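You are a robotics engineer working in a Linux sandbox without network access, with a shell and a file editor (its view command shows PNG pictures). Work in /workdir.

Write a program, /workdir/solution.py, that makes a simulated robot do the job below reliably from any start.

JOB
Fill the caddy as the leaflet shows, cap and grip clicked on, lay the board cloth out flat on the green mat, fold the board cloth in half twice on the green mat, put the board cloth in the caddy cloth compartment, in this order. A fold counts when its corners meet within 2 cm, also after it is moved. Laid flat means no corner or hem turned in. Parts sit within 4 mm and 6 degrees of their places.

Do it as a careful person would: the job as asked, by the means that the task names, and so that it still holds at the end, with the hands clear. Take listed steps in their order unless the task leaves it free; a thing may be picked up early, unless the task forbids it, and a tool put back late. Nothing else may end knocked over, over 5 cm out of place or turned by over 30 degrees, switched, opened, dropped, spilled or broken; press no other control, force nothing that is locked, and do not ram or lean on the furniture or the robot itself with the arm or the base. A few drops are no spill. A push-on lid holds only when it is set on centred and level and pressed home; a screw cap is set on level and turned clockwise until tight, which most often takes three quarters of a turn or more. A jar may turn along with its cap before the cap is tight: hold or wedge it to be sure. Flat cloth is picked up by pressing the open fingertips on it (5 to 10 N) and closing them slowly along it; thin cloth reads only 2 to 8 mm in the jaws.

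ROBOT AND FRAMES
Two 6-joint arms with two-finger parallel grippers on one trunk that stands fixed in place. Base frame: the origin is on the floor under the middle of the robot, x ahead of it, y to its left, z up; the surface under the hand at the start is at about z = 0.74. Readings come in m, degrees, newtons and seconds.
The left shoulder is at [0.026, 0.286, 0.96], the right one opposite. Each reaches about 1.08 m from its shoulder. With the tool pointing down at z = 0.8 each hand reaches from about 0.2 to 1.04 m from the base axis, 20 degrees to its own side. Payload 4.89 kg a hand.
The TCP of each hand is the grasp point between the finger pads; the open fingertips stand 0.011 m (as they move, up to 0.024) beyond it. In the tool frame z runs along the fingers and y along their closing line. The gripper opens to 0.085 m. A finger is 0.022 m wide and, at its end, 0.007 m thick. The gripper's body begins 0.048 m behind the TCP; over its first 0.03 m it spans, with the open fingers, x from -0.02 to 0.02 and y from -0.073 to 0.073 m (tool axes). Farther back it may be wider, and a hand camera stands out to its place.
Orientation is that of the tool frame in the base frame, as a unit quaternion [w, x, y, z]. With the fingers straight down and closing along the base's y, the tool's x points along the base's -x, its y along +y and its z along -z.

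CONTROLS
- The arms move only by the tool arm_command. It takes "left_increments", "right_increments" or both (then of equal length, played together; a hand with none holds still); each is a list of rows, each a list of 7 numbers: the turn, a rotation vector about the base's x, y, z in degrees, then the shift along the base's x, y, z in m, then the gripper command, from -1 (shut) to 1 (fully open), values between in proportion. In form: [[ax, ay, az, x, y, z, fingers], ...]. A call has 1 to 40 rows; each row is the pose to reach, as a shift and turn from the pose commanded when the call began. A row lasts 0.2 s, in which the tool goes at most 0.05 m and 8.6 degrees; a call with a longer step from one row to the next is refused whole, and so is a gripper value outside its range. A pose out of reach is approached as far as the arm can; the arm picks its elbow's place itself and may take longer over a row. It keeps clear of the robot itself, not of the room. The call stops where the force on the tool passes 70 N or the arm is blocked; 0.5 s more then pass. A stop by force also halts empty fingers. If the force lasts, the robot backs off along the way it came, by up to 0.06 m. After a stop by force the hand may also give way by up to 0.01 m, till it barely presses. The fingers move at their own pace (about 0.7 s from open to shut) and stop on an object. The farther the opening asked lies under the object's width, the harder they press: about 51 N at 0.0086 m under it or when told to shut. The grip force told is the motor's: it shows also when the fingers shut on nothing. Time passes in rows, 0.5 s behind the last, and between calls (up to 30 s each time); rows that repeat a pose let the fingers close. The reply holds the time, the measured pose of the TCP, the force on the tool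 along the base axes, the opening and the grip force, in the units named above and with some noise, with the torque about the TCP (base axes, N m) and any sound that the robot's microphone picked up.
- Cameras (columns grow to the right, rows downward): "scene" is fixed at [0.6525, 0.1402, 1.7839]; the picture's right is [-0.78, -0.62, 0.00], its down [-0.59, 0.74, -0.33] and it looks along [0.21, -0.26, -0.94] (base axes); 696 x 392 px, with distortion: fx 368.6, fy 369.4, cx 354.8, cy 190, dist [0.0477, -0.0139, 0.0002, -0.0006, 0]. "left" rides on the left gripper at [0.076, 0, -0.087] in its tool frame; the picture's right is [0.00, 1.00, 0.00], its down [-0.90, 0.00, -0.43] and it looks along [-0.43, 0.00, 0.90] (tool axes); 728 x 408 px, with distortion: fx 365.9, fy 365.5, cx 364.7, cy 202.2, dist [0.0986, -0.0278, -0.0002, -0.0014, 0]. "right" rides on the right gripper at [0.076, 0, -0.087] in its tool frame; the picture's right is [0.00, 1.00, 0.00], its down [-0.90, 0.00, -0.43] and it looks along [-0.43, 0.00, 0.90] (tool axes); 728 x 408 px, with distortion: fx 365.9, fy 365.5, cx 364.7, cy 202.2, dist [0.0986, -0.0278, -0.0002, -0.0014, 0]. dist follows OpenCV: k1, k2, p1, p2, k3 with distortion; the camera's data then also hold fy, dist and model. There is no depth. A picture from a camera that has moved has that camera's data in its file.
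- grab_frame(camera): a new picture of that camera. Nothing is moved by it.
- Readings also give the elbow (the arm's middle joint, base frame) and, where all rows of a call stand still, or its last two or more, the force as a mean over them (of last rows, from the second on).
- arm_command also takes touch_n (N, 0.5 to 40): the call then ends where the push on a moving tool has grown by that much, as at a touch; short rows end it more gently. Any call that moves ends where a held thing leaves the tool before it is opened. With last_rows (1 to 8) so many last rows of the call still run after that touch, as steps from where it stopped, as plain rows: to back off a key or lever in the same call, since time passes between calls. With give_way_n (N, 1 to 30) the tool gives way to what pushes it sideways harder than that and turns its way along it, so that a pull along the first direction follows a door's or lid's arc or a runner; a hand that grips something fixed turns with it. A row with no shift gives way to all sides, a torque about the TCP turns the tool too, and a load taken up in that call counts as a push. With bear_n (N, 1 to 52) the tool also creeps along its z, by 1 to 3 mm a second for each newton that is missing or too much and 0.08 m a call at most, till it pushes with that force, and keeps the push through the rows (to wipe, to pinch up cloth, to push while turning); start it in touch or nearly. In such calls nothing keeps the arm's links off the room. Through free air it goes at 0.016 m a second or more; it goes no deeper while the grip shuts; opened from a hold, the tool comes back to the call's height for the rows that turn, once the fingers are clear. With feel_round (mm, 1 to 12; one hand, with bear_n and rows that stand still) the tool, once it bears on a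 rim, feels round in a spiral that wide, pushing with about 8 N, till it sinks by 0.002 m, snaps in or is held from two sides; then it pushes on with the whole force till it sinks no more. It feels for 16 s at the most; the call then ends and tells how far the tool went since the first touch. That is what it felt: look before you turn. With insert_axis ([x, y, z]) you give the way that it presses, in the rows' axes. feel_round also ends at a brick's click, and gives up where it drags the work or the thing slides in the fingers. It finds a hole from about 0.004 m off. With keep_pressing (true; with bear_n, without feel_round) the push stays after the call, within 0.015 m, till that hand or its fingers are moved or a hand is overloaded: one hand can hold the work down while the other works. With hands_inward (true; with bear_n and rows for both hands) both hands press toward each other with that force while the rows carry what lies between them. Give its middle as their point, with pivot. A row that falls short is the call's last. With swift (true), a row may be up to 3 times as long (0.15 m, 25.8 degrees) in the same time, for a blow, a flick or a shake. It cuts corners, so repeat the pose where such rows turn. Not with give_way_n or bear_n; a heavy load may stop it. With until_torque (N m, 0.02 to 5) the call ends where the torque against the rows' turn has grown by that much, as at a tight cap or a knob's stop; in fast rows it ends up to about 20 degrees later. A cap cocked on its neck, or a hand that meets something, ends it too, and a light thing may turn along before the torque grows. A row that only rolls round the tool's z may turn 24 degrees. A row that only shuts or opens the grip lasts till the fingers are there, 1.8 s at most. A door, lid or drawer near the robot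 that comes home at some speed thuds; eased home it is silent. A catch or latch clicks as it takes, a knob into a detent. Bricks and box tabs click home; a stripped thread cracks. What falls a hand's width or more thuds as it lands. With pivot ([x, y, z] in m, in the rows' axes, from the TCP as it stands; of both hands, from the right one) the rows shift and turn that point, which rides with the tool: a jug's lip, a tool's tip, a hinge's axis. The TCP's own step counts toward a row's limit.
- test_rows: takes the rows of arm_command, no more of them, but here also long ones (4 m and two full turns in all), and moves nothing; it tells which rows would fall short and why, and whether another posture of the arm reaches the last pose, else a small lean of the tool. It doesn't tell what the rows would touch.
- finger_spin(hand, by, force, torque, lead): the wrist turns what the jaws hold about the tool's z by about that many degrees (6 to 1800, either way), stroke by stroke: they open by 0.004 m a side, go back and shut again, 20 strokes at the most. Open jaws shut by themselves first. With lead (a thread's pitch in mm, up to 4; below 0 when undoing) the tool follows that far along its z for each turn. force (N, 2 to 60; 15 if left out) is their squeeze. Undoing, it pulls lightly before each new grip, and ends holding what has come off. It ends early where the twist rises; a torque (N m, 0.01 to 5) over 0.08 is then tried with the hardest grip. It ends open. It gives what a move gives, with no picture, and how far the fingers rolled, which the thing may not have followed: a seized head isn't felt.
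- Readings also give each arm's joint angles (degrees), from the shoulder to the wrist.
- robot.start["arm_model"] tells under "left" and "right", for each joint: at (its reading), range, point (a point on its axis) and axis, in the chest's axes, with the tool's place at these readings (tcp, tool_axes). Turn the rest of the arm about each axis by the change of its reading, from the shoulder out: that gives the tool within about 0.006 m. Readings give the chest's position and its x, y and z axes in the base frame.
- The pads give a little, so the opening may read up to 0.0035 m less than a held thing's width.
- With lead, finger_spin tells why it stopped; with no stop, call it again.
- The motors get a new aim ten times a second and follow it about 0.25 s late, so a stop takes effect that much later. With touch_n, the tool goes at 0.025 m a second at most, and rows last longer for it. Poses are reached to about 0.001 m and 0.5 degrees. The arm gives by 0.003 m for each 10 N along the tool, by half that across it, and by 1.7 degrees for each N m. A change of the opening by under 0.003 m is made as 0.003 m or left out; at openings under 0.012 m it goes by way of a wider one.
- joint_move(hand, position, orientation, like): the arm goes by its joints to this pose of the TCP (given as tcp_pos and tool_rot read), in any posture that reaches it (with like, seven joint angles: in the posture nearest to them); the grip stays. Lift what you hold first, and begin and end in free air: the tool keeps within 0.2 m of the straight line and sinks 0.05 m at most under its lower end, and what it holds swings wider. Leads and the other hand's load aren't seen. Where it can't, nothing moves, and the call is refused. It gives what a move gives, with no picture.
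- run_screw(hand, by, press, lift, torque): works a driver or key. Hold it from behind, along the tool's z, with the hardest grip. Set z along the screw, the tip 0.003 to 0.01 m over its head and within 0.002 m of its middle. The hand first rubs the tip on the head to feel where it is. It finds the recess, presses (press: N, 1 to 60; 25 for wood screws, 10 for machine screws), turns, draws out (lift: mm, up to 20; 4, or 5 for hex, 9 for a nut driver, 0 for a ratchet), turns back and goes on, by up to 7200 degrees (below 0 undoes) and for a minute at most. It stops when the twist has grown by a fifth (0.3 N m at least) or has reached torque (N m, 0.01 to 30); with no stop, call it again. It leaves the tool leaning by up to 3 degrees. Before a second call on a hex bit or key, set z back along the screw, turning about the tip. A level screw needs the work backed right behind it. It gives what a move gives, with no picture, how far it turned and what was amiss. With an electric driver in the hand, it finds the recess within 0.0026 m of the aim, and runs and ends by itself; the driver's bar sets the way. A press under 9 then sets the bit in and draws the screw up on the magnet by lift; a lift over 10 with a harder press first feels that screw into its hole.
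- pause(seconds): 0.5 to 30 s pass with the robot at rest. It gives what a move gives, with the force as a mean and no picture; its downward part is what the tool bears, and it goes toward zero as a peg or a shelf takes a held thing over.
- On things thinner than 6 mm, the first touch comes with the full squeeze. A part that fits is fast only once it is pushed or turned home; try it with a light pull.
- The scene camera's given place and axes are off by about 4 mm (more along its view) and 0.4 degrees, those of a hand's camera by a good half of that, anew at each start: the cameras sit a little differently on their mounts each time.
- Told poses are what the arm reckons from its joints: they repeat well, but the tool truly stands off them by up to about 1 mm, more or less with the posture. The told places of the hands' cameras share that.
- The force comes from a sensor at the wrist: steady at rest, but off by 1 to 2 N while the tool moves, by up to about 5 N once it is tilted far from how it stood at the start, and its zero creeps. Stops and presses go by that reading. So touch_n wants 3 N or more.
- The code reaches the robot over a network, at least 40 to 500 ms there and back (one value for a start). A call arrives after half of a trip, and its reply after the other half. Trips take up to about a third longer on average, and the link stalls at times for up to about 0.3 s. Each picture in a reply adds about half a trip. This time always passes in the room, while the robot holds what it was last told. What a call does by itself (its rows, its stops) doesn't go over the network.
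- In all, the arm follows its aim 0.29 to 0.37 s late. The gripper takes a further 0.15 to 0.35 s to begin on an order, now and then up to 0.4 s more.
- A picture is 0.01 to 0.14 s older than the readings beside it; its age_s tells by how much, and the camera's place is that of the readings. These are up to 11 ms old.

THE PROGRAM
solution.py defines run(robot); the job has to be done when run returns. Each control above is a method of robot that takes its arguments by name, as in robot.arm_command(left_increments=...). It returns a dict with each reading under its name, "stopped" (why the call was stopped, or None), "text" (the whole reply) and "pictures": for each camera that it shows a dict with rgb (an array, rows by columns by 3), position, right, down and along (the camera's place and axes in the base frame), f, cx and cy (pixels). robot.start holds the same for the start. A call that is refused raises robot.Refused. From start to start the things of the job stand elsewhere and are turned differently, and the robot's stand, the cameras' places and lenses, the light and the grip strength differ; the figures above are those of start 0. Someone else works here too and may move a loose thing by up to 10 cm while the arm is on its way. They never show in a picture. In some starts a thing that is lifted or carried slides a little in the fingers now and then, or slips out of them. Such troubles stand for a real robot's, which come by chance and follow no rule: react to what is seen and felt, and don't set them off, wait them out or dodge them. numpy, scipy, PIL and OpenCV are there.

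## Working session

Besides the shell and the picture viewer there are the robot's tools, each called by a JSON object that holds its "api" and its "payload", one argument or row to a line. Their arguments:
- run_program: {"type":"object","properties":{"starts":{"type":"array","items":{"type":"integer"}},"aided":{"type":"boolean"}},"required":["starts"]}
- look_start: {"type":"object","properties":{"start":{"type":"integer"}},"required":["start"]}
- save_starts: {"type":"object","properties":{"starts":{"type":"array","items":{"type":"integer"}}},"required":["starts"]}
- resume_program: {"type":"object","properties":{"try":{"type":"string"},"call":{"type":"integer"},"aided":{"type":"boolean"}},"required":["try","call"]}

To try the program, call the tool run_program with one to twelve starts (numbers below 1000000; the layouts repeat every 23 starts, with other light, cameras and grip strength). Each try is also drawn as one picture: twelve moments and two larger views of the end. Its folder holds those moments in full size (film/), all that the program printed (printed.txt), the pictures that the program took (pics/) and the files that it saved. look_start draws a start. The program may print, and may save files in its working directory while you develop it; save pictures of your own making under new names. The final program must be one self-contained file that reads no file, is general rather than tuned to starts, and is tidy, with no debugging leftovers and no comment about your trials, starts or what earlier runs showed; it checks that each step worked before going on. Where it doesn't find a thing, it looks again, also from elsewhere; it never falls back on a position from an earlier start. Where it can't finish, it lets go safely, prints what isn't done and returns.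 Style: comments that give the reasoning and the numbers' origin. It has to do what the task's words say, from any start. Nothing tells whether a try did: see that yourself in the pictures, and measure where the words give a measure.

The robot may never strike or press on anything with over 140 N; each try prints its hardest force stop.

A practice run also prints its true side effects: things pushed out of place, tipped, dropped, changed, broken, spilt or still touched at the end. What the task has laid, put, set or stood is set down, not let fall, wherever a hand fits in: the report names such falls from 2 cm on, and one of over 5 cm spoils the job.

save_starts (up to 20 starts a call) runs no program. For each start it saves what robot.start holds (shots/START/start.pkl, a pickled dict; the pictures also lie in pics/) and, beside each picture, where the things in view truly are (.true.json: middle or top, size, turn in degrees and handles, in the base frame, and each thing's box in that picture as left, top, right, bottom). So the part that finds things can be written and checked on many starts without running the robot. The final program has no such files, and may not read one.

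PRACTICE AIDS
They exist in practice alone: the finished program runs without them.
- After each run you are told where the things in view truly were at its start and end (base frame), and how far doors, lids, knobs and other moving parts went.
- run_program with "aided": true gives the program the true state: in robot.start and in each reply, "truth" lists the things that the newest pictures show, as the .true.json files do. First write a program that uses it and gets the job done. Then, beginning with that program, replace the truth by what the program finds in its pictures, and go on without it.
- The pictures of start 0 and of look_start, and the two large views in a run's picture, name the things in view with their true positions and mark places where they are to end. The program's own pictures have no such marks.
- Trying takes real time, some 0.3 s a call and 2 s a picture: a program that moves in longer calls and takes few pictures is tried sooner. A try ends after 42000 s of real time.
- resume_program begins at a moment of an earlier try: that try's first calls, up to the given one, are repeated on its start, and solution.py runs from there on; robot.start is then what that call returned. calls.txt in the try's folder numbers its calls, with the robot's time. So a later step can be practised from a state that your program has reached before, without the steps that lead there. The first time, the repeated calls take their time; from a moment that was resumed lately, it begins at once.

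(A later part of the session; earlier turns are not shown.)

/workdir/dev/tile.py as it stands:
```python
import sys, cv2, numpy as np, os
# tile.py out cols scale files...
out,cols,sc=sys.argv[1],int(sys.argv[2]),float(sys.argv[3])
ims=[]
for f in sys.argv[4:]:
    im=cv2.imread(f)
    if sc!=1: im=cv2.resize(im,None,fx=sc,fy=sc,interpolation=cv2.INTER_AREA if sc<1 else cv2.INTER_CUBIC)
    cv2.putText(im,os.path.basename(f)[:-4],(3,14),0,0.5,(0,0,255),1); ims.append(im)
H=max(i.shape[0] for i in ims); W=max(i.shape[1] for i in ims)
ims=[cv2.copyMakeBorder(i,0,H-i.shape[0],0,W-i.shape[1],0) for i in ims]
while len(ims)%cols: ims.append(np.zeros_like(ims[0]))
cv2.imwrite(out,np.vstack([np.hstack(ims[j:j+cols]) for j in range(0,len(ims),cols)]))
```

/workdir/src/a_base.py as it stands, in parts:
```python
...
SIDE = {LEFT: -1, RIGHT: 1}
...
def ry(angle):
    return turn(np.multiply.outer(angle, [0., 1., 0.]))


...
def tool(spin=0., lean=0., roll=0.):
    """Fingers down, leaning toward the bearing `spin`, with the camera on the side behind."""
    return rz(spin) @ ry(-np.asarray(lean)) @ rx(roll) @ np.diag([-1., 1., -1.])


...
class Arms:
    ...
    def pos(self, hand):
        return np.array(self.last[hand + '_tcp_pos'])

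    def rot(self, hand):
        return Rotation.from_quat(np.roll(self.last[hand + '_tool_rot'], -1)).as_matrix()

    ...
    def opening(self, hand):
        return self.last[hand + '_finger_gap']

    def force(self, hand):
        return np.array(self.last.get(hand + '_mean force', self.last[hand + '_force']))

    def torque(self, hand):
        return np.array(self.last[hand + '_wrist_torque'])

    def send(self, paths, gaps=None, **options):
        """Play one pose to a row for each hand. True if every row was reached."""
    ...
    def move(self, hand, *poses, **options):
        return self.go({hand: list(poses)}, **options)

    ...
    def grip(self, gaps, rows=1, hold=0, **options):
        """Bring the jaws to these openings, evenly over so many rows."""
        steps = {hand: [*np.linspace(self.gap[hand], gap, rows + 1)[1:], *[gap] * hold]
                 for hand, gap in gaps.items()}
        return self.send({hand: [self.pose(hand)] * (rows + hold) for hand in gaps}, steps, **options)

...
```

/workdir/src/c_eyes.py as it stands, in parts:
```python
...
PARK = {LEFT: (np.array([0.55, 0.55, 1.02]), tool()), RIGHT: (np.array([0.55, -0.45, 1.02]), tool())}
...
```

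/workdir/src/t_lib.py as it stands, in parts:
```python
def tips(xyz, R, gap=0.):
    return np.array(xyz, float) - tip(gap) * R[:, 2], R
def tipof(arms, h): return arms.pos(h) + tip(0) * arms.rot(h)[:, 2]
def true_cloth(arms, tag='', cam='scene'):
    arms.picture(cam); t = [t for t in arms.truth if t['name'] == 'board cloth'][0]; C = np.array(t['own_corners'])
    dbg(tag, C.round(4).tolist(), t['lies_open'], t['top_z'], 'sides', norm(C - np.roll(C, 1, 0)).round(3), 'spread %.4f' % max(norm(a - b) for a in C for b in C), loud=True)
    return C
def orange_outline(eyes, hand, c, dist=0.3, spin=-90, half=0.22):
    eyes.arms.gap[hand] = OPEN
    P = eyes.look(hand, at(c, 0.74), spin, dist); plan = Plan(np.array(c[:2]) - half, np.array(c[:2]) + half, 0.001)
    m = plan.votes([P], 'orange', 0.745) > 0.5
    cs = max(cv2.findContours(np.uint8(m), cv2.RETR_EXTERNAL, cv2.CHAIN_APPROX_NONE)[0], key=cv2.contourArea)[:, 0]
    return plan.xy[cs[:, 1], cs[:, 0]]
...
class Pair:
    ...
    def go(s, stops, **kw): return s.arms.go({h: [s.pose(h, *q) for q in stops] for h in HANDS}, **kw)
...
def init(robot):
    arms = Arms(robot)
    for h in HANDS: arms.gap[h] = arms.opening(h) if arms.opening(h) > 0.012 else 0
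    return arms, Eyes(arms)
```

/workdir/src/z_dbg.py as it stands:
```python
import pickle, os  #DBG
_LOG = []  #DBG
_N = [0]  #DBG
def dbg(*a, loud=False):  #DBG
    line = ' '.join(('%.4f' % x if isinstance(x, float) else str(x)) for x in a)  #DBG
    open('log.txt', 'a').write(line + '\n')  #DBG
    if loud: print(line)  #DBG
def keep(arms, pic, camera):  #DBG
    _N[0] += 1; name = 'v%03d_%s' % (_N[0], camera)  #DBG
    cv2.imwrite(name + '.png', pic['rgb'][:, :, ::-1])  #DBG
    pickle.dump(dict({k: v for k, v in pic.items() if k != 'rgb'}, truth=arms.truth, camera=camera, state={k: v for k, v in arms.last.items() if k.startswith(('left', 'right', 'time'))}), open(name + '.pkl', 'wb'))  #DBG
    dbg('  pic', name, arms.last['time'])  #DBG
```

```bash
cd /workdir; cat runs/054_start9/log.txt; python3 dev/tile.py dev/a.png 3 0.7 runs/054_start9/v00{1,2,4,6,7,9}_left.png runs/054_start9/v010_right.png; tail -45 runs/052_start9/solution.py
```

```text
  pic v001_left 300.8000
  pic v002_left 314.3000
dart [[0.847, 0.083, 0.745], [0.848, 0.076, 0.743], [0.844, 0.078, 0.743], [0.794, 0.08, 0.748]] 0.2300 0.7830 sides [0.053 0.007 0.004 0.05 ] spread 0.0544
  pic v003_scene 318.8000
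pulled [[0.695, 0.1, 0.745], [0.696, 0.093, 0.744], [0.69, 0.091, 0.743], [0.64, 0.093, 0.746]] 0.2400 0.7820 sides [0.055 0.007 0.006 0.05 ] spread 0.0560
  pic v004_left 328.5000
  pic v005_scene 328.5000
edge [[0.696, 0.1, 0.745], [0.697, 0.094, 0.743], [0.69, 0.091, 0.743], [0.644, 0.1, 0.743]] 0.2700 0.7650 sides [0.052 0.006 0.008 0.047] spread 0.0533
  pic v006_left 337.7000
around [[0.696, 0.1, 0.745], [0.697, 0.094, 0.743], [0.69, 0.091, 0.743], [0.644, 0.1, 0.743]] 0.2700 0.7650 sides [0.052 0.006 0.008 0.047] spread 0.0533
  pic v007_left 352.8000
faces [[0.691, 0.101, 0.746], [0.696, 0.094, 0.743], [0.689, 0.092, 0.743], [0.645, 0.101, 0.745]] 0.2700 0.7670 sides [0.046 0.009 0.007 0.045] spread 0.0515
  pic v008_scene 357.8000
hang [[0.694, 0.102, 0.808], [0.685, 0.093, 0.805], [0.684, 0.094, 0.81], [0.696, 0.072, 0.816]] 0.0700 0.9530 sides [0.031 0.013 0.005 0.026] spread 0.0311
  pic v009_left 368.2000
down [[0.769, -0.219, 0.746], [0.769, -0.227, 0.745], [0.754, -0.225, 0.745], [0.767, -0.243, 0.749]] 0.2400 0.7890 sides [0.024 0.008 0.015 0.023] spread 0.0243
  pic v010_right 387.0000
  pic v011_scene 387.0000
stowed [[0.77, -0.219, 0.745], [0.77, -0.228, 0.745], [0.754, -0.225, 0.745], [0.766, -0.239, 0.75]] 0.2700 0.7640 sides [0.021 0.009 0.016 0.019] spread 0.0210
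    p0 = {h: tipof(arms, h) for h in pts}
    arms.go({h: (arms.pos(h) + by[h], None) for h in pts}, step=step, hold=2, bear_n=force, insert_axis=[0, 0, -1])
    print('dragged', [(h, (tipof(arms, h) - p0[h]).round(4).tolist(), arms.force(h).tolist()) for h in pts], arms.last['time'])
    arms.go({h: (arms.pos(h) + [0, 0, 0.08], None) for h in pts})
class Pair:
    """Both hands as one rigid body, about the middle between their fingertips."""
    def __init__(s, arms, R0=None):
        s.arms = arms; T = {h: tipof(arms, h) for h in HANDS}; s.m = (T[LEFT] + T[RIGHT]) / 2
        s.T = {h: T[h] - s.m for h in HANDS}; s.R = R0 or {h: arms.rot(h) for h in HANDS}
    def pose(s, h, x, y, z, tilt=0, spin=0):
        M = ry(-tilt) @ rz(spin); return tips(np.array([x, y, z]) + M @ s.T[h], M @ s.R[h])
    def go(s, stops, **kw): return s.arms.go({h: [s.pose(h, *q) for q in stops] for h in HANDS}, **kw)
def release(arms, by, gap, n=5, hands=HANDS):
    arms.send({h: [(arms.pos(h) + np.array(by) * min(k, n) / n, arms.rot(h)) for k in range(1, n + 3)] for h in hands}, {h: [gap * min(k, n) / n for k in range(1, n + 3)] for h in hands})
def edge(R, gap, xy, z):
    s = np.sign(-R[2, 0]) if abs(R[2, 0]) > 0.02 else 0
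    return (at(xy, z) - tip(gap) * R[:, 2] - s * 0.011 * R[:, 0], R)
def init(robot):
    arms = Arms(robot)
    for h in HANDS: arms.gap[h] = arms.opening(h) if arms.opening(h) > 0.012 else 0
    return arms, Eyes(arms)


def run(robot):
    arms, eyes = init(robot); L, Rr = HANDS
    C = true_cloth(arms, 'start'); y = C[:, 1].mean(); xb = C[:2, 0].mean(); xt = C[2:, 0].mean(); xc = 0.686
    G = {L: 0.04, Rr: 0.036}; RL, RR = tool(180, -3), tool(0, 25); arms.gap.update(G)
    arms.move(L, ([0.8, 0.1, 0.9], tool(-120, 0)), ([0.83, 0.02, 0.85], RL))
    arms.go({L: [edge(RL, G[L], [xt - 0.014, y], 0.79), edge(RL, G[L], [xt - 0.014, y], 0.753)], Rr: [([0.6, -0.2, 0.9], RR), edge(RR, G[Rr], [xb - 0.2, y], 0.78)]})
    arms.move(L, edge(RL, G[L], [xt - 0.014, y], 0.735), touch_n=3)
    arms.shift(L, [xb - 0.021 - xt, 0, 0], step=0.003, hold=1, bear_n=5, insert_axis=[0, 0, -1])
    arms.move(L, (arms.pos(L) + [0, 0, 0.012], None), edge(RL, G[L], [xb - 0.008, y], 0.755), hold=1); true_cloth(arms, 'back', L)
    arms.move(L, edge(RL, G[L], [xb - 0.008, y], 0.735), touch_n=4)
    arms.grip({L: 0}, rows=5, hold=2, bear_n=8, insert_axis=[0, 0, -1]); true_cloth(arms, 'left', L)
    arms.move(Rr, edge(RR, G[Rr], [xc + 0.004, y], 0.76)); arms.move(Rr, edge(RR, G[Rr], [xc + 0.004, y], 0.735), touch_n=4)
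    arms.grip({Rr: 0}, rows=5, hold=2, bear_n=8, insert_axis=[0, 0, -1]); print([arms.opening(h) for h in HANDS])
    true_cloth(arms, 'pinched', L); P = Pair(arms); m = P.m; print(m, P.T)
    P.go([(m[0], y, 0.90)], step=0.02, hold=2); true_cloth(arms, 'hang', L)
    P.go([(m[0] + (0.88 - m[0]) * t, y, 0.90, 15 * t, 90 * t) for t in np.linspace(0, 1, 7)[1:]], hold=2); true_cloth(arms, 'turned')
    P.go([(x, y, z, t, 90) for x, z, t in [(0.90, 0.875, 20), (0.885, 0.865, 20), (0.84, 0.856, 20), (0.79, 0.82, 30), (0.745, 0.777, 40), (0.715, 0.76, 45)]], step=0.015, hold=1); true_cloth(arms, 'down')
    arms.grip({h: 0.025 for h in HANDS}, rows=2)
    arms.go({h: [(arms.pos(h) - 0.04 * (ry(-45) @ -UP), None), (arms.pos(h) + [-0.03, 0, 0.12], None)] for h in HANDS}); C = true_cloth(arms, 'fold2')
    arms.move(RIGHT, PARK[RIGHT]); O = orange_outline(eyes, LEFT, [0.77, y], 0.3); print(O.min(0), O.max(0))
```

View /workdir/dev/a.png

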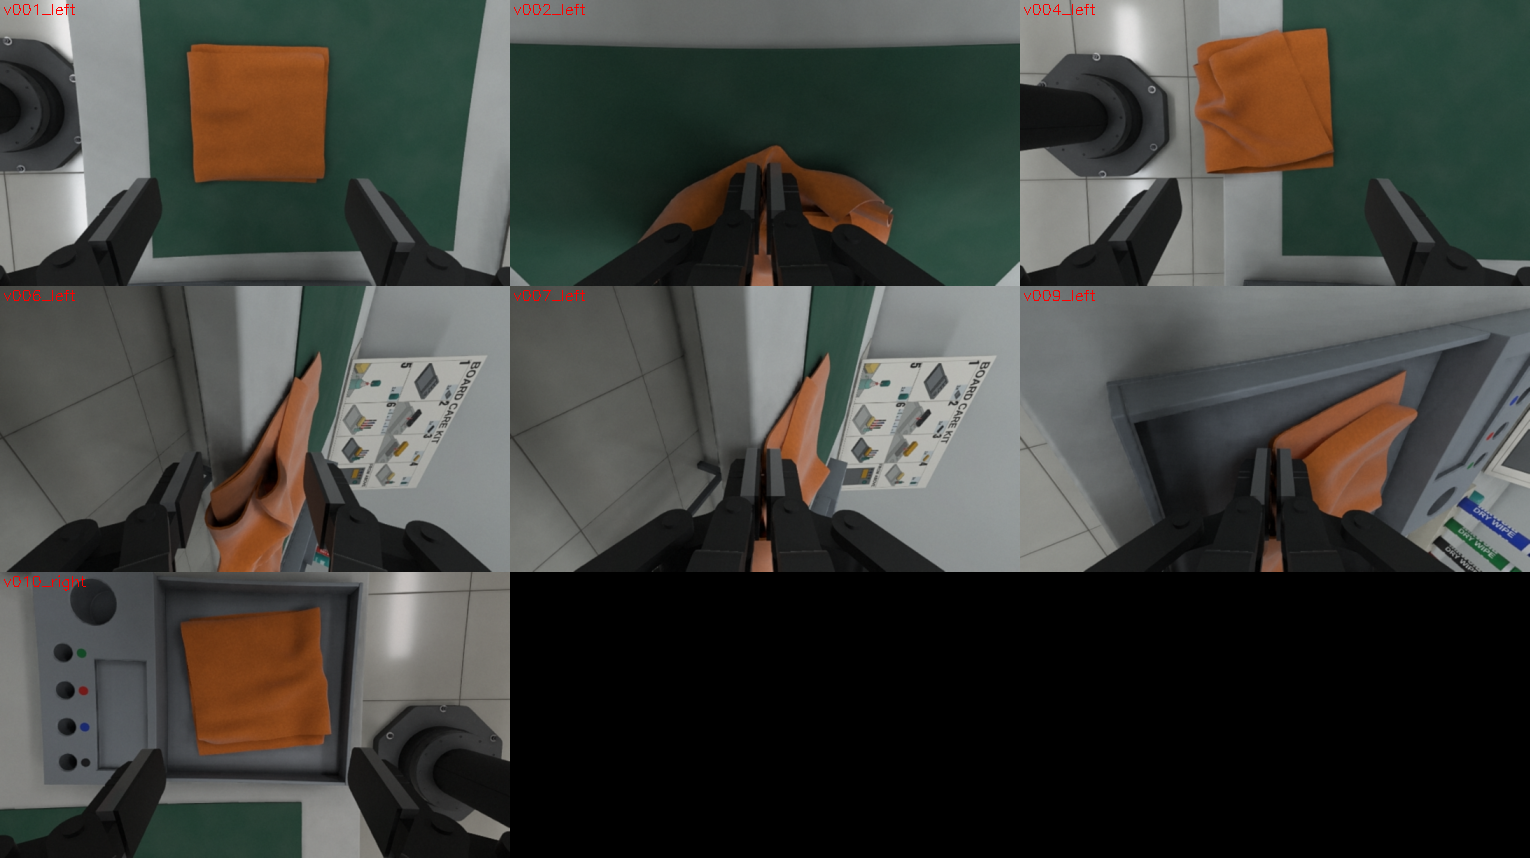

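```bash
cd /workdir; ls runs | tr '\n' ' '; for r in 045 046 047 049 050 051 053; do d=$(ls -d runs/${r}_* | head -1); echo "=== $d"; awk '/^def run/{f=1} f' $d/solution.py | cut -c1-210 | head -24; cut -c1-200 $d/printed.txt | head -12; done
```

```text
002_start1 004_start0 005_start9 006_start17 006_start4 006_start7 006_start9 007_start0 007_start10 007_start12 007_start17 007_start18 007_start19 007_start2 007_start21 007_start22 007_start4 007_start7 007_start9 008_start0 008_start10 008_start17 008_start18 008_start19 008_start2 008_start21 008_start7 008_start9 009_start32 009_start5 009_start7 009_start8 009_start9 010_start32 010_start5 010_start8 010_start9 011_start32 011_start8 011_start9 012_start9 013_start9 014_start9 015_start9 016_start9 017_start9 018_start9 019_start9 020_start9 021_start9 022_start9 023_start9 024_start9 025_start9 026_start9 027_start9 028_start9 029_start9 030_start9 031_start9 032_start9 033_start9 034_start9 035_start9 036_start9 037_start9 038_start9 039_start9 040_start22 041_start0 041_start22 041_start7 042_start1 042_start11 042_start13 042_start16 042_start2 042_start21 042_start3 042_start5 042_start6 042_start8 042_start9 043_start0 043_start22 043_start5 043_start7 044_start1 044_start10 044_start11 044_start12 044_start13 044_start2 044_start22 044_start3 044_start5 044_start6 044_start8 044_start9 045_start9 046_start9 047_start9 048_start9 049_start9 050_start9 051_start9 052_start9 053_start9 054_start9 === runs/045_start9
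def run(robot):
    arms = Arms(robot); eyes = Eyes(arms)
    C = true_cloth(arms, 'start')
    arms.go({LEFT: ([0.7, 0.16, 0.9], tool(-60)), RIGHT: ([0.7, -0.14, 0.9], tool(60))})
    def pair(C, near):
        i = np.argsort(C[:, 0]); i = i[:2] if near else i[2:]; i = i[np.argsort(-C[i, 1])]
        return {h: C[j, :2] + 0.022 * unit(C.mean(0) - C[j])[:2] for h, j in zip(HANDS, i)}
    Rs = {h: tool(SIDE[h] * 60, 5) for h in HANDS}
    drag(arms, pair(C, True), Rs, {h: np.array([-0.1, 0, 0]) for h in HANDS}, 6)
    C = true_cloth(arms, 'near 0.1, 6 N')
    drag(arms, pair(C, False), Rs, {h: np.array([0.08, 0, 0]) for h in HANDS}, 4, step=0.015)
    C = true_cloth(arms, 'far 0.08, 4 N')
    drag(arms, pair(C, True), Rs, {h: np.array([-0.03, -0.015 * SIDE[h], 0]) for h in HANDS}, 3)
    C = true_cloth(arms, 'near out, 3 N')
    arms.move(RIGHT, PARK[RIGHT]); eyes.look(LEFT, at(C.mean(0), 0.74), -90, 0.42)


start [[0.687, -0.137, 0.743], [0.689, 0.157, 0.743], [0.979, 0.164, 0.746], [0.976, -0.132, 0.743]] 0.9800 0.7530 sides [0.289 0.294 0.29  0.296] spread 0.4194
dragged [('left', [-0.0994, -0.0004, -0.0023], [1.36, -0.07, 5.7]), ('right', [-0.0993, 0.0003, -0.0022], [1.14, -0.63, 5.66])] 179.3
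near 0.1, 6 N [[0.595, -0.137, 0.741], [0.595, 0.156, 0.741], [0.891, 0.165, 0.745], [0.889, -0.133, 0.743]] 0.9800 0.7500 sides [0.294 0.293 0.296 0.298] spread 0.4229
dragged [('left', [0.0797, 0.0002, -0.0014], [-1.37, 0.11, 1.48]), ('right', [0.0786, -0.0001, -0.0012], [-2.79, -0.51, 3.25])] 191.4
far 0.08, 4 N [[0.616, -0.139, 0.741], [0.615, 0.159, 0.741], [0.912, 0.162, 0.747], [0.913, -0.131, 0.743]] 1.0000 0.7500 sides [0.297 0.298 0.297 0.293] spread 0.4222
dragged [('left', [-0.0301, 0.0151, -0.0016], [0.16, -0.62, 1.27]), ('right', [-0.03, -0.0145, -0.0004], [0.54, 0.98, 3.29])] 203.6
near out, 3 N [[0.59, -0.149, 0.741], [0.592, 0.148, 0.741], [0.889, 0.15, 0.748], [0.886, -0.146, 0.743]] 1.0000 0.7480 sides [0.296 0.297 0.297 0.296] spread 0.4229
=== runs/046_start9
def run(robot):
    arms = Arms(robot); eyes = Eyes(arms)
    C = true_cloth(arms, 'start')
    P = orange_outline(eyes, LEFT, [0.75, 0.01]); y = (P[:, 1].max() + P[:, 1].min()) / 2; x = P[abs(P[:, 1] - y) < 0.03, 0].min(); print(x, y, P.min(0), P.max(0))
    R = tool(0); arms.move(LEFT, ([0.7, 0.05, 0.9], R))
    drag(arms, {LEFT: [x + 0.014, y]}, {LEFT: R}, {LEFT: np.array([0, -0.03, 0])}, 7, 0.06, 0.005)
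    C = true_cloth(arms, 'along spine')
    drag(arms, {LEFT: [x + 0.014, y - 0.03]}, {LEFT: R}, {LEFT: np.array([-0.03, 0, 0])}, 7, 0.06, 0.005)
    C = true_cloth(arms, 'across spine')
    P = orange_outline(eyes, LEFT, [0.73, 0.01]); y = (P[:, 1].max() + P[:, 1].min()) / 2; x = P[abs(P[:, 1] - y) < 0.05, 0].max(); print(x, y, P.min(0), P.max(0))
    R = tool(0, 10); arms.move(LEFT, ([0.8, 0.0, 0.9], R))
    drag(arms, {LEFT: [x + 0.02, y]}, {LEFT: R}, {LEFT: np.array([-0.06, 0, 0])}, 4, 0.085, 0.005)
    C = true_cloth(arms, 'bulldozed', LEFT)
    P = orange_outline(eyes, LEFT, [0.7, 0.01]); print(P.min(0), P.max(0))


start [[0.827, 0.093, 0.744], [0.825, 0.087, 0.743], [0.814, 0.092, 0.743], [0.812, 0.09, 0.749]] 0.2800 0.7580 sides [0.016 0.006 0.012 0.007] spread 0.0161
0.6650000000000001 0.022000000000000214 [ 0.664 -0.054] [0.827 0.098]
dragged [('left', [0.0014, -0.0281, -0.0013], [-0.73, 4.85, 6.02])] 332.1
along spine [[0.821, 0.088, 0.744], [0.822, 0.086, 0.743], [0.812, 0.092, 0.743], [0.807, 0.082, 0.75]] 0.2700 0.7570 sides [0.016 0.002 0.012 0.013] spread 0.0170
dragged [('left', [-0.0281, -0.0003, -0.0027], [4.52, -0.54, 7.04])] 341.4
across spine [[0.813, 0.08, 0.745], [0.814, 0.084, 0.743], [0.804, 0.091, 0.743], [0.798, 0.076, 0.75]] 0.2800 0.7590 sides [0.016 0.005 0.012 0.018] spread 0.0192
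0.8130000000000003 0.013500000000000206 [ 0.656 -0.066] [0.813 0.093]
dragged [('left', [-0.06, 0.0004, 0.0001], [2.39, 1.09, 2.78])] 361.1
bulldozed [[0.794, 0.075, 0.757], [0.776, 0.077, 0.743], [0.765, 0.088, 0.743], [0.784, 0.072, 0.776]] 0.2200 0.7830 sides [0.022 0.023 0.016 0.041] spread 0.0413
[ 0.654 -0.071] [0.795 0.095]
=== runs/047_start9
def run(robot):
    arms = Arms(robot); eyes = Eyes(arms)
    C = true_cloth(arms, 'start'); x, y = 0.665, 0.022
    R = tool(0); arms.move(LEFT, ([0.7, 0.05, 0.9], R))
    for force, dx, by in ((6, 0.016, [0, -0.02, 0]), (15, 0.016, [0, 0.02, 0]), (3, 0.016, [0, -0.02, 0]), (30, 0.016, [0, 0.02, 0]), (6, 0.12, [0.02, 0, 0]), (15, 0.12, [-0.02, 0, 0])):
        drag(arms, {LEFT: [x + dx, y]}, {LEFT: R}, {LEFT: np.array(by)}, force, 0., 0.004)
        C0, C = C, true_cloth(arms, 'F %d' % force, LEFT); print(((C - C0) * 1000).round().tolist())


start [[0.827, 0.093, 0.744], [0.825, 0.087, 0.743], [0.814, 0.092, 0.743], [0.812, 0.09, 0.749]] 0.2800 0.7580 sides [0.016 0.006 0.012 0.007] spread 0.0161
dragged [('left', [0.0002, -0.0178, -0.0008], [-0.42, 4.22, 7.03])] 325.1
F 6 [[0.824, 0.092, 0.744], [0.824, 0.086, 0.743], [0.813, 0.092, 0.743], [0.805, 0.086, 0.749]] 0.2600 0.7580 sides [0.021 0.006 0.013 0.012] spread 0.0205
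[[-3.0, -1.0, 0.0], [-1.0, -1.0, 0.0], [-1.0, 0.0, 0.0], [-7.0, -4.0, 0.0]]
dragged [('left', [0.0008, 0.0171, -0.0006], [-0.12, -7.19, 14.66])] 333.9
F 15 [[0.827, 0.091, 0.744], [0.826, 0.086, 0.743], [0.813, 0.092, 0.743], [0.809, 0.089, 0.749]] 0.2700 0.7630 sides [0.019 0.005 0.014 0.008] spread 0.0188
[[3.0, -1.0, 0.0], [2.0, 0.0, 0.0], [0.0, 0.0, 0.0], [4.0, 3.0, 0.0]]
dragged [('left', [-0.0007, -0.0191, -0.0005], [-0.26, 2.53, 3.3])] 342.8
F 3 [[0.825, 0.091, 0.744], [0.826, 0.086, 0.743], [0.813, 0.092, 0.743], [0.803, 0.086, 0.749]] 0.2700 0.7580 sides [0.023 0.005 0.014 0.013] spread 0.0238
[[-2.0, 0.0, 0.0], [0.0, 0.0, 0.0], [0.0, 0.0, 0.0], [-6.0, -3.0, 0.0]]
dragged [('left', [0.0024, 0.014, -0.001], [-1.62, -12.94, 29.76])] 351.4
F 30 [[0.829, 0.091, 0.744], [0.829, 0.087, 0.743], [0.813, 0.092, 0.743], [0.808, 0.088, 0.749]] 0.2700 0.7600 sides [0.022 0.004 0.017 0.009] spread 0.0219
=== runs/049_start9
def run(robot):
    arms, eyes = init(robot)
    C = true_cloth(arms, 'start'); y = C[:, 1].mean(); xh = C[:, 0].mean(); xc = 0.762; G = 0.04
    RL, RR = tool(180, 8), tool(0, 20); pts = {LEFT: [xc - 0.004, y], RIGHT: [xh + 0.009, y]}; Rs = {LEFT: RL, RIGHT: RR}
    arms.gap[LEFT] = arms.gap[RIGHT] = G
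    arms.move(LEFT, ([0.8, 0.1, 0.9], tool(-120, 0)), ([0.78, 0.02, 0.85], RL))
    arms.go({LEFT: [edge(RL, G, pts[LEFT], 0.80), edge(RL, G, pts[LEFT], 0.77), edge(RL, G, pts[LEFT], 0.757)], RIGHT: [([0.55, -0.2, 0.9], RR), edge(RR, G, [xh - 0.03, y], 0.79), edge(RR, G, pts[RIGHT], 0.757)
    print(arms.last['text'][:600])
    for h in HANDS: arms.move(h, edge(Rs[h], G, pts[h], 0.735), touch_n=4)
    arms.grip({h: 0 for h in HANDS}, rows=5, hold=2, bear_n=8, insert_axis=[0, 0, -1]); print([arms.opening(h) for h in HANDS])
    true_cloth(arms, 'pinched', RIGHT); P = Pair(arms); m = P.m; print(m, P.T)
    P.go([(m[0], y, 0.90)], step=0.02, hold=2); true_cloth(arms, 'hang', RIGHT)
    P.go([(m[0] + (0.62 - m[0]) * t, y, 0.90, 0, 90 * t) for t in np.linspace(0, 1, 7)[1:]], hold=2); true_cloth(arms, 'turned')
    P.go([(x, y, z, t, 90) for x, z, t in [(0.605, 0.90, -10), (0.605, 0.88, -10), (0.662, 0.83, -15), (0.732, 0.772, -15), (0.755, 0.756, -15)]], step=0.015, hold=1); true_cloth(arms, 'down')
    release(arms, [0.018, 0, 0], 0.04)
    arms.go({h: (arms.pos(h) + [0.0, 0, 0.1], None) for h in HANDS}); C = true_cloth(arms, 'fold2')
    arms.move(RIGHT, PARK[RIGHT]); O = orange_outline(eyes, LEFT, [0.7, y], 0.3); print(O.min(0), O.max(0))


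start [[0.617, -0.138, 0.747], [0.617, 0.16, 0.742], [0.624, 0.168, 0.741], [0.619, -0.13, 0.744]] 0.5400 0.7580 sides [0.009 0.298 0.011 0.298] spread 0.3061
time: 224.7
left_tcp_pos: [0.7501, 0.0147, 0.7809]
left_tool_rot: [0.0, 0.997, -0.002, -0.072]
left_force: [0.1, 0.1, 0.3]
left_wrist_torque: [-0.04, 0.03, 0.0]
left_finger_gap: 0.04
left_grasp_force: 0.1
left_joint angles: [19.9, 57.8, 0.0, 55.1, 105.1, 87.2, -160.5]
left_elbow: [0.396, 0.291, 1.1857]
right_tcp_pos: [0.631, 0.0157, 0.7828]
right_tool_rot: [0.173, 0.002, 0.985, 0.0]
=== runs/050_start9
def run(robot):
    arms, eyes = init(robot); L, Rr = HANDS
    C = true_cloth(arms, 'start'); y = C[:, 1].mean(); xb = C[:2, 0].mean(); xt = C[2:, 0].mean(); xc = 0.686
    G = {L: 0.05, Rr: 0.036}; RL, RR = tool(180, -5), tool(0, 25); arms.gap.update(G)
    arms.move(L, ([0.8, 0.1, 0.9], tool(-120, 0)), ([0.83, 0.02, 0.85], RL))
    arms.go({L: [edge(RL, G[L], [xt - 0.014, y], 0.79), edge(RL, G[L], [xt - 0.014, y], 0.753)], Rr: [([0.6, -0.2, 0.9], RR), edge(RR, G[Rr], [xb - 0.2, y], 0.78)]})
    arms.move(L, edge(RL, G[L], [xt - 0.014, y], 0.735), touch_n=3)
    arms.shift(L, [xb - 0.017 - xt, 0, 0], step=0.003, hold=1, bear_n=5, insert_axis=[0, 0, -1])
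    arms.move(L, (arms.pos(L) + [0, 0, 0.012], None), edge(RL, G[L], [xb - 0.010, y], 0.755), hold=1); true_cloth(arms, 'back', L)
    arms.move(L, edge(RL, G[L], [xb - 0.010, y], 0.735), touch_n=4)
    arms.move(Rr, edge(RR, G[Rr], [xc + 0.004, y], 0.76)); arms.move(Rr, edge(RR, G[Rr], [xc + 0.004, y], 0.735), touch_n=4)
    arms.grip({h: 0 for h in HANDS}, rows=6, hold=2, bear_n=8, insert_axis=[0, 0, -1]); print([arms.opening(h) for h in HANDS])
    true_cloth(arms, 'pinched', L); P = Pair(arms); m = P.m; print(m, P.T)
    P.T[L] += [0, 0, 0.004]; P.T[Rr] -= [0, 0, 0.004]
    P.go([(m[0], y, 0.90)], step=0.02, hold=2); true_cloth(arms, 'hang', L)
    P.go([(m[0] + (0.88 - m[0]) * t, y, 0.90, 15 * t, 90 * t) for t in np.linspace(0, 1, 7)[1:]], hold=2); true_cloth(arms, 'turned')
    P.go([(x, y, z, t, 90) for x, z, t in [(0.90, 0.875, 20), (0.885, 0.865, 20), (0.84, 0.856, 20), (0.79, 0.82, 30), (0.745, 0.777, 40), (0.715, 0.76, 45)]], step=0.015, hold=1); true_cloth(arms, 'down')
    arms.grip({h: 0.025 for h in HANDS}, rows=2)
    arms.go({h: [(arms.pos(h) - 0.04 * (ry(-45) @ -UP), None), (arms.pos(h) + [-0.03, 0, 0.12], None)] for h in HANDS}); C = true_cloth(arms, 'fold2')
    arms.move(RIGHT, PARK[RIGHT]); O = orange_outline(eyes, LEFT, [0.77, y], 0.3); print(O.min(0), O.max(0))


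start [[0.835, -0.137, 0.743], [0.833, 0.161, 0.743], [0.831, 0.167, 0.747], [0.831, -0.13, 0.745]] 0.5200 0.7510 sides [0.008 0.298 0.007 0.297] spread 0.3041
back [[0.835, -0.137, 0.743], [0.833, 0.161, 0.744], [0.831, 0.162, 0.747], [0.829, -0.126, 0.745]] 0.5200 0.7570 sides [0.013 0.298 0.004 0.288] spread 0.2991
[0.002, 0.0028]
pinched [[0.836, -0.118, 0.743], [0.839, 0.143, 0.744], [0.837, 0.147, 0.745], [0.831, -0.109, 0.745]] 0.4600 0.7770 sides [0.01  0.261 0.005 0.256] spread 0.2650
[0.768  0.0152 0.7447] {'left': array([ 0.0678, -0.0009, -0.0018]), 'right': array([-0.0678,  0.0009,  0.0018])}
hang [[0.842, -0.004, 0.766], [0.838, 0.034, 0.767], [0.852, 0.04, 0.787], [0.837, -0.003, 0.785]] 0.0900 0.9260 sides [0.02  0.038 0.025 0.046] spread 0.0498
turned [[0.903, 0.091, 0.773], [0.869, 0.086, 0.771], [0.861, 0.097, 0.787], [0.901, 0.083, 0.789]] 0.0800 0.9290 sides [0.018 0.034 0.021 0.042] spread 0.0447
down [[0.845, 0.091, 0.744], [0.843, 0.085, 0.743], [0.823, 0.096, 0.743], [0.83, 0.088, 0.748]] 0.2600 0.7800 sides [0.016 0.006 0.023 0.012] spread 0.0228
fold2 [[0.845, 0.091, 0.744], [0.843, 0.085, 0.743], [0.823, 0.096, 0.743], [0.831, 0.088, 0.748]] 0.2700 0.7650 sides [0.015 0.006 0.023 0.012] spread 0.0228
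[ 0.681  -0.0637] [0.855  0.0983]
=== runs/051_start9
def run(robot):
    arms, eyes = init(robot); L, Rr = HANDS
    P = Pair(arms); m = P.m; y = m[1]; T0 = {h: P.T[h].copy() for h in HANDS}; R0 = dict(P.R)
    P.go([(m[0], y, 0.90)], step=0.02, hold=2); true_cloth(arms, 'hang')
    for a in (6, 12, 18, 24):
        P.R = {Rr: ry(a) @ R0[Rr], L: ry(a * 0.6) @ R0[L]}
        P.go([(m[0], y, 0.90)], step=0.02, hold=3); true_cloth(arms, 'rot %d' % a, L)
    for a in (12,):
        P.R = {Rr: ry(a) @ R0[Rr], L: ry(a * 0.6) @ R0[L]}
        P.go([(m[0], y, 0.90)], step=0.02, hold=3); true_cloth(arms, 'rot %d' % a, L)
    P.go([(m[0] + (0.88 - m[0]) * t, y, 0.90, 15 * t, 90 * t) for t in np.linspace(0, 1, 7)[1:]], hold=2); true_cloth(arms, 'turned')
    P.go([(x, y, z, t, 90) for x, z, t in [(0.90, 0.875, 20), (0.885, 0.865, 20), (0.84, 0.856, 20), (0.79, 0.82, 30), (0.745, 0.777, 40), (0.715, 0.76, 45)]], step=0.015, hold=1); true_cloth(arms, 'down')
    arms.grip({h: 0.025 for h in HANDS}, rows=2)
    arms.go({h: [(arms.pos(h) - 0.04 * (ry(-45) @ -UP), None), (arms.pos(h) + [-0.03, 0, 0.12], None)] for h in HANDS}); C = true_cloth(arms, 'fold2')
    arms.move(RIGHT, PARK[RIGHT]); O = orange_outline(eyes, LEFT, [0.77, y], 0.3); print(O.min(0), O.max(0))


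hang [[0.835, -0.003, 0.761], [0.831, 0.029, 0.762], [0.846, 0.033, 0.781], [0.829, -0.002, 0.78]] 0.0800 0.9220 sides [0.02  0.032 0.025 0.039] spread 0.0426
rot 6 [[0.835, -0.001, 0.766], [0.832, 0.03, 0.767], [0.847, 0.031, 0.786], [0.831, -0.001, 0.786]] 0.0800 0.9280 sides [0.02  0.031 0.024 0.036] spread 0.0396
rot 12 [[0.834, -0.004, 0.767], [0.831, 0.034, 0.769], [0.847, 0.039, 0.788], [0.833, -0.003, 0.789]] 0.0800 0.9300 sides [0.022 0.038 0.025 0.044] spread 0.0496
rot 18 [[0.831, -0.004, 0.768], [0.83, 0.035, 0.77], [0.846, 0.04, 0.789], [0.835, -0.001, 0.79]] 0.0800 0.9310 sides [0.023 0.039 0.025 0.042] spread 0.0510
rot 24 [[0.829, -0.004, 0.767], [0.828, 0.037, 0.769], [0.844, 0.041, 0.788], [0.833, -0.001, 0.79]] 0.0800 0.9300 sides [0.024 0.041 0.025 0.043] spread 0.0519
rot 12 [[0.831, -0.004, 0.767], [0.83, 0.033, 0.769], [0.846, 0.035, 0.788], [0.835, -0.002, 0.789]] 0.0800 0.9300 sides [0.022 0.037 0.025 0.039] spread 0.0468
turned [[0.898, 0.082, 0.767], [0.867, 0.077, 0.767], [0.862, 0.09, 0.782], [0.898, 0.078, 0.786]] 0.0800 0.9270 sides [0.019 0.031 0.02  0.038] spread 0.0398
down [[0.847, 0.082, 0.76], [0.843, 0.077, 0.752], [0.824, 0.088, 0.755], [0.832, 0.081, 0.761]] 0.2600 0.7790 sides [0.015 0.01  0.022 0.012] spread 0.0243
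fold2 [[0.847, 0.082, 0.759], [0.844, 0.077, 0.751], [0.824, 0.088, 0.755], [0.832, 0.081, 0.761]] 0.2700 0.7680 sides [0.015 0.01  0.023 0.012] spread 0.0241
[ 0.683  -0.0638] [0.852  0.0932]
=== runs/053_start9
def run(robot):
    arms, eyes = init(robot); L, Rr = HANDS
    O = orange_outline(eyes, LEFT, [0.77, 0.01], 0.3); x, y = spine(O); print(x, y)
    G = 0.03; R = tool(0, 10); arms.gap[L] = G
    arms.move(L, edge(R, G, [x + 0.004, y], 0.85), edge(R, G, [x + 0.004, y], 0.765)); arms.move(L, edge(R, G, [x + 0.004, y], 0.735), touch_n=4)
    arms.grip({L: 0}, rows=5, hold=2, bear_n=8, insert_axis=[0, 0, -1]); print(arms.opening(L)); true_cloth(arms, 'dart', L)
    p = arms.pos(L); arms.move(L, (p + [0, 0, 0.006], R), (p + [0.556 - x, 0, 0.004], R), step=0.012, hold=1); true_cloth(arms, 'pulled')
    arms.grip({L: 0.04}, rows=3); arms.shift(L, [0, 0, 0.1])
    O = orange_outline(eyes, LEFT, [0.64, 0.01], 0.3); x, y = spine(O); print(x, y, O.min(0), O.max(0)); true_cloth(arms, 'edge')
    pose = lambda h, x, y, z, T, g=0.: tips([x, y - SIDE[h] * 0.059, z], ry(-T) @ tool(SIDE[h] * 90, 11), g)
    y -= 0.003; arms.gap.update({L: 0.05, Rr: 0.05})
    arms.go({h: [pose(h, 0.56, y - SIDE[h] * 0.05, 0.9, 40), pose(h, 0.53, y, 0.80, 65), pose(h, 0.53, y, 0.745, 65), pose(h, 0.580, y, 0.743, 65)] for h in HANDS}, step=0.025, hold=1)
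    true_cloth(arms, 'around', L)
    arms.grip({h: 0 for h in HANDS}, rows=5, hold=2); print([(arms.opening(h), arms.force(h)) for h in HANDS]); true_cloth(arms, 'faces', L)
    arms.go({h: [pose(h, 0.59, y, 0.78, 55), pose(h, 0.63, y, 0.85, 30), pose(h, 0.68, y, 0.92, 15)] for h in HANDS}, step=0.02, hold=2); true_cloth(arms, 'hang')
    cx, cy = 0.705, -0.298
    arms.go({h: pose(h, cx + 0.07, cy, 0.92, 15) for h in HANDS}, step=0.03, hold=2, ease=True)
    arms.go({h: [pose(h, cx + x, cy, z, t) for x, z, t in [(0.07, 0.87, 15), (0.04, 0.85, 15), (0.005, 0.82, 20), (-0.03, 0.78, 28), (-0.045, 0.76, 30)]] for h in HANDS}, step=0.015, hold=1); true_cloth(arms, '
    arms.grip({h: 0.022 for h in HANDS}, rows=2)
    arms.go({h: [(arms.pos(h) + [-0.022, 0, 0.034], None), (arms.pos(h) + [-0.04, 0, 0.12], None)] for h in HANDS}, step=0.02); arms.move(L, PARK[L])
    O = orange_outline(eyes, Rr, [cx, cy], 0.3, 90); true_cloth(arms, 'stowed')


0.6950000000000002 0.011000000000000204
0.0
dart [[0.846, 0.084, 0.744], [0.846, 0.077, 0.744], [0.842, 0.078, 0.743], [0.837, 0.077, 0.748]] 0.2700 0.7580 sides [0.012 0.007 0.004 0.007] spread 0.0121
pulled [[0.847, 0.084, 0.744], [0.847, 0.077, 0.744], [0.842, 0.078, 0.743], [0.837, 0.077, 0.748]] 0.2700 0.7570 sides [0.013 0.007 0.005 0.007] spread 0.0128
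0.6950000000000003 0.010000000000000203 [ 0.692 -0.067] [0.85  0.087]
edge [[0.847, 0.084, 0.744], [0.847, 0.077, 0.744], [0.842, 0.078, 0.743], [0.837, 0.077, 0.748]] 0.2700 0.7570 sides [0.013 0.007 0.005 0.007] spread 0.0128
around [[0.847, 0.084, 0.744], [0.847, 0.077, 0.744], [0.842, 0.078, 0.743], [0.837, 0.077, 0.748]] 0.2700 0.7570 sides [0.013 0.007 0.005 0.007] spread 0.0128
[(0.0, array([-0.14,  3.79,  2.73])), (0.0, array([-5.43, -3.57,  2.22]))]
faces [[0.847, 0.084, 0.744], [0.847, 0.077, 0.744], [0.842, 0.078, 0.743], [0.837, 0.077, 0.748]] 0.2700 0.7570 sides [0.013 0.007 0.005 0.007] spread 0.0128
hang [[0.847, 0.084, 0.744], [0.847, 0.077, 0.744], [0.842, 0.078, 0.743], [0.837, 0.077, 0.748]] 0.2700 0.7570 sides [0.013 0.007 0.005 0.007] spread 0.0128
down [[0.847, 0.084, 0.744], [0.847, 0.077, 0.744], [0.842, 0.078, 0.743], [0.837, 0.077, 0.748]] 0.2700 0.7570 sides [0.013 0.007 0.005 0.007] spread 0.0128
Traceback (most recent call last):
```

```bash
cd /workdir; cat > src/t_f.py <<'EOF'
def spine(O):
    y = (O[:, 1].max() + O[:, 1].min()) / 2
    return O[abs(O[:, 1] - y) < 0.02, 0].min(), y
def run(robot):
    arms, eyes = init(robot); L, Rr = HANDS
    x, y = 0.695, 0.010; G = 0.044; inside = 0.036
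    pose = lambda h, x, y, z, T, g=0.: tips([x, y - SIDE[h] * 0.059, z], ry(-T) @ tool(SIDE[h] * 90, 11), g)
    arms.gap.update({h: G for h in HANDS}); xm = x + inside - G / 2; T = -3
    arms.go({h: [pose(h, xm, y - SIDE[h] * 0.05, 0.88, T, G), pose(h, xm, y, 0.80, T, G), pose(h, xm, y, 0.76, T, G)] for h in HANDS}, hold=1)
    for h in HANDS: arms.move(h, pose(h, xm, y, 0.735, T, G), touch_n=4)
    print([(tipof(arms, h), arms.force(h), arms.torque(h)) for h in HANDS]); true_cloth(arms, 'touch', L)
    n = 8
    arms.send({h: [(arms.pos(h) + [G / 2 * min(k, n) / n * 0.9, 0, 0], arms.rot(h)) for k in range(1, n + 3)] for h in HANDS}, {h: [G * (1 - min(k, n) / n) for k in range(1, n + 3)] for h in HANDS}, bear_n=8, insert_axis=[0, 0, -1])
    print([(arms.opening(h), tipof(arms, h)) for h in HANDS]); true_cloth(arms, 'pinched', L)
    xm = tipof(arms, L)[0]
    arms.go({h: [pose(h, xm + 0.01, y, 0.78, 0), pose(h, xm + 0.04, y, 0.85, 10), pose(h, xm + 0.07, y, 0.92, 15)] for h in HANDS}, step=0.02, hold=2); true_cloth(arms, 'hang', L)
    cx, cy = 0.705, -0.298
    arms.go({h: pose(h, cx + 0.07, cy, 0.92, 15) for h in HANDS}, step=0.03, hold=2, ease=True); true_cloth(arms, 'over')
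    arms.go({h: [pose(h, cx + x, cy, z, t) for x, z, t in [(0.07, 0.87, 15), (0.04, 0.85, 15), (0.005, 0.82, 20), (-0.03, 0.78, 28), (-0.045, 0.76, 30)]] for h in HANDS}, step=0.015, hold=1); true_cloth(arms, 'down', L)
    arms.grip({h: 0.022 for h in HANDS}, rows=2)
    arms.go({h: [(arms.pos(h) + [-0.022, 0, 0.034], None), (arms.pos(h) + [-0.04, 0, 0.12], None)] for h in HANDS}, step=0.02); arms.move(L, PARK[L])
    O = orange_outline(eyes, Rr, [cx, cy], 0.3, 90); true_cloth(arms, 'stowed')
EOF
dev/build.sh a_base.py z_dbg.py b_things.py c_see.py c_eyes.py t_lib.py t_f.py
```

```text
990 ../solution.py
```

{"api": "resume_program", "payload": {
  "try": "052_start9",
  "call": 106,
  "aided": true
}}

```text
start 9: the program ran to its end; ended at 344 s after 18 calls; force stops 0; side effects: none; picture: runs/055_start9/film.png
truly, at the start (base frame, m): kit caddy middle [0.881, -0.304, 0.758], turned -89.0 degrees; kit pen middle [0.945, -0.528, 0.812], turned -90.0 degrees; kit pen middle [0.945, -0.436, 0.812], turned -90.0 degrees; kit pen middle [0.945, -0.574, 0.812], turned -90.0 degrees; kit pen middle [0.945, -0.482, 0.812], turned -90.0 degrees; cleaner bottle middle [0.956, -0.623, 0.798], turned 35.0 degrees; eraser pad middle [0.653, -0.49, 0.751], turned -156.0 degrees; spray cap middle [1.027, -0.49, 0.755], turned 69.0 degrees; eraser grip middle [0.789, -0.506, 0.751], turned -138.0 degrees; board cloth middle [0.882, 0.263, 0.758], its own corners [[0.772, 0.229, 0.742], [0.879, 0.228, 0.741], [0.927, 0.386, 0.745], [0.921, 0.161, 0.743]], 30% lying open; green mat top [0.835, 0.008, 0.742], turned -90.0 degrees; caddy cloth compartment top [0.829, -0.305, 0.744], turned -89.0 degrees
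truly, at the end (base frame, m): kit caddy middle [0.757, -0.299, 0.758], turned -92.0 degrees; kit pen middle [0.945, -0.528, 0.812], turned -90.0 degrees; kit pen middle [0.945, -0.436, 0.812], turned -90.0 degrees; kit pen middle [0.945, -0.574, 0.812], turned -90.0 degrees; kit pen middle [0.945, -0.482, 0.812], turned -90.0 degrees; cleaner bottle middle [0.956, -0.623, 0.798], turned 35.0 degrees; eraser pad middle [0.653, -0.49, 0.751], turned -156.0 degrees; spray cap middle [1.027, -0.49, 0.755], turned 69.0 degrees; eraser grip middle [0.789, -0.506, 0.751], turned -138.0 degrees; board cloth middle [0.71, -0.303, 0.749], its own corners [[0.795, -0.237, 0.745], [0.78, -0.23, 0.745], [0.77, -0.229, 0.745], [0.776, -0.244, 0.753]], 27% lying open; green mat top [0.835, 0.008, 0.742], turned -90.0 degrees; caddy cloth compartment top [0.705, -0.298, 0.744], turned -92.0 degrees
[(array([0.7083, 0.069 , 0.7454]), array([-0.6, -0.1,  1.4]), array([ 0.05, -0.05,  0.03])), (array([ 0.709 , -0.0482,  0.7457]), array([-0.6, -0.1,  1.6]), array([-0.02,  0.01, -0.01]))]
touch [[0.849, 0.084, 0.743], [0.848, 0.076, 0.744], [0.844, 0.078, 0.743], [0.842, 0.076, 0.748]] 0.2700 0.7570 sides [0.012 0.008 0.005 0.006] spread 0.0117
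[(0.0064, array([0.7266, 0.0679, 0.7462])), (0.0072, array([ 0.727 , -0.048 ,  0.7466]))]
pinched [[0.848, 0.083, 0.745], [0.85, 0.076, 0.744], [0.844, 0.078, 0.743], [0.84, 0.076, 0.748]] 0.2400 0.7640 sides [0.011 0.007 0.006 0.007] spread 0.0110
hang [[0.831, 0.076, 0.785], [0.81, 0.077, 0.782], [0.809, 0.078, 0.78], [0.826, 0.065, 0.805]] 0.0900 0.9340 sides [0.023 0.021 0.002 0.033] spread 0.0329
over [[0.805, -0.232, 0.787], [0.785, -0.232, 0.786], [0.783, -0.23, 0.783], [0.801, -0.243, 0.808]] 0.0800 0.9370 sides [0.024 0.02  0.004 0.033] spread 0.0334
down [[0.795, -0.238, 0.745], [0.78, -0.23, 0.745], [0.77, -0.23, 0.745], [0.776, -0.245, 0.752]] 0.2500 0.7770 sides [0.021 0.017 0.01  0.018] spread 0.0262
stowed [[0.795, -0.237, 0.745], [0.78, -0.23, 0.745], [0.77, -0.229, 0.745], [0.776, -0.244, 0.753]] 0.2700 0.7660 sides [0.022 0.017 0.01  0.018] spread 0.0262
```

```bash
cd /workdir; ls runs/055_start9/*.png; python3 dev/tile.py dev/a.png 3 0.7 runs/055_start9/v00*_left.png runs/055_start9/v00*_right.png; ls runs/055_start9/film
```

```text
runs/055_start9/film.png
runs/055_start9/v001_left.png
runs/055_start9/v002_left.png
runs/055_start9/v003_left.png
runs/055_start9/v004_scene.png
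runs/055_start9/v005_left.png
runs/055_start9/v006_right.png
runs/055_start9/v007_scene.png
00_299s.png
01_299s.png
02_317s.png
03_317s.png
04_323s.png
05_323s.png
06_342s.png
07_342s.png
08_344s.png
09_344s.png
10_344s.png
11_344s.png
```

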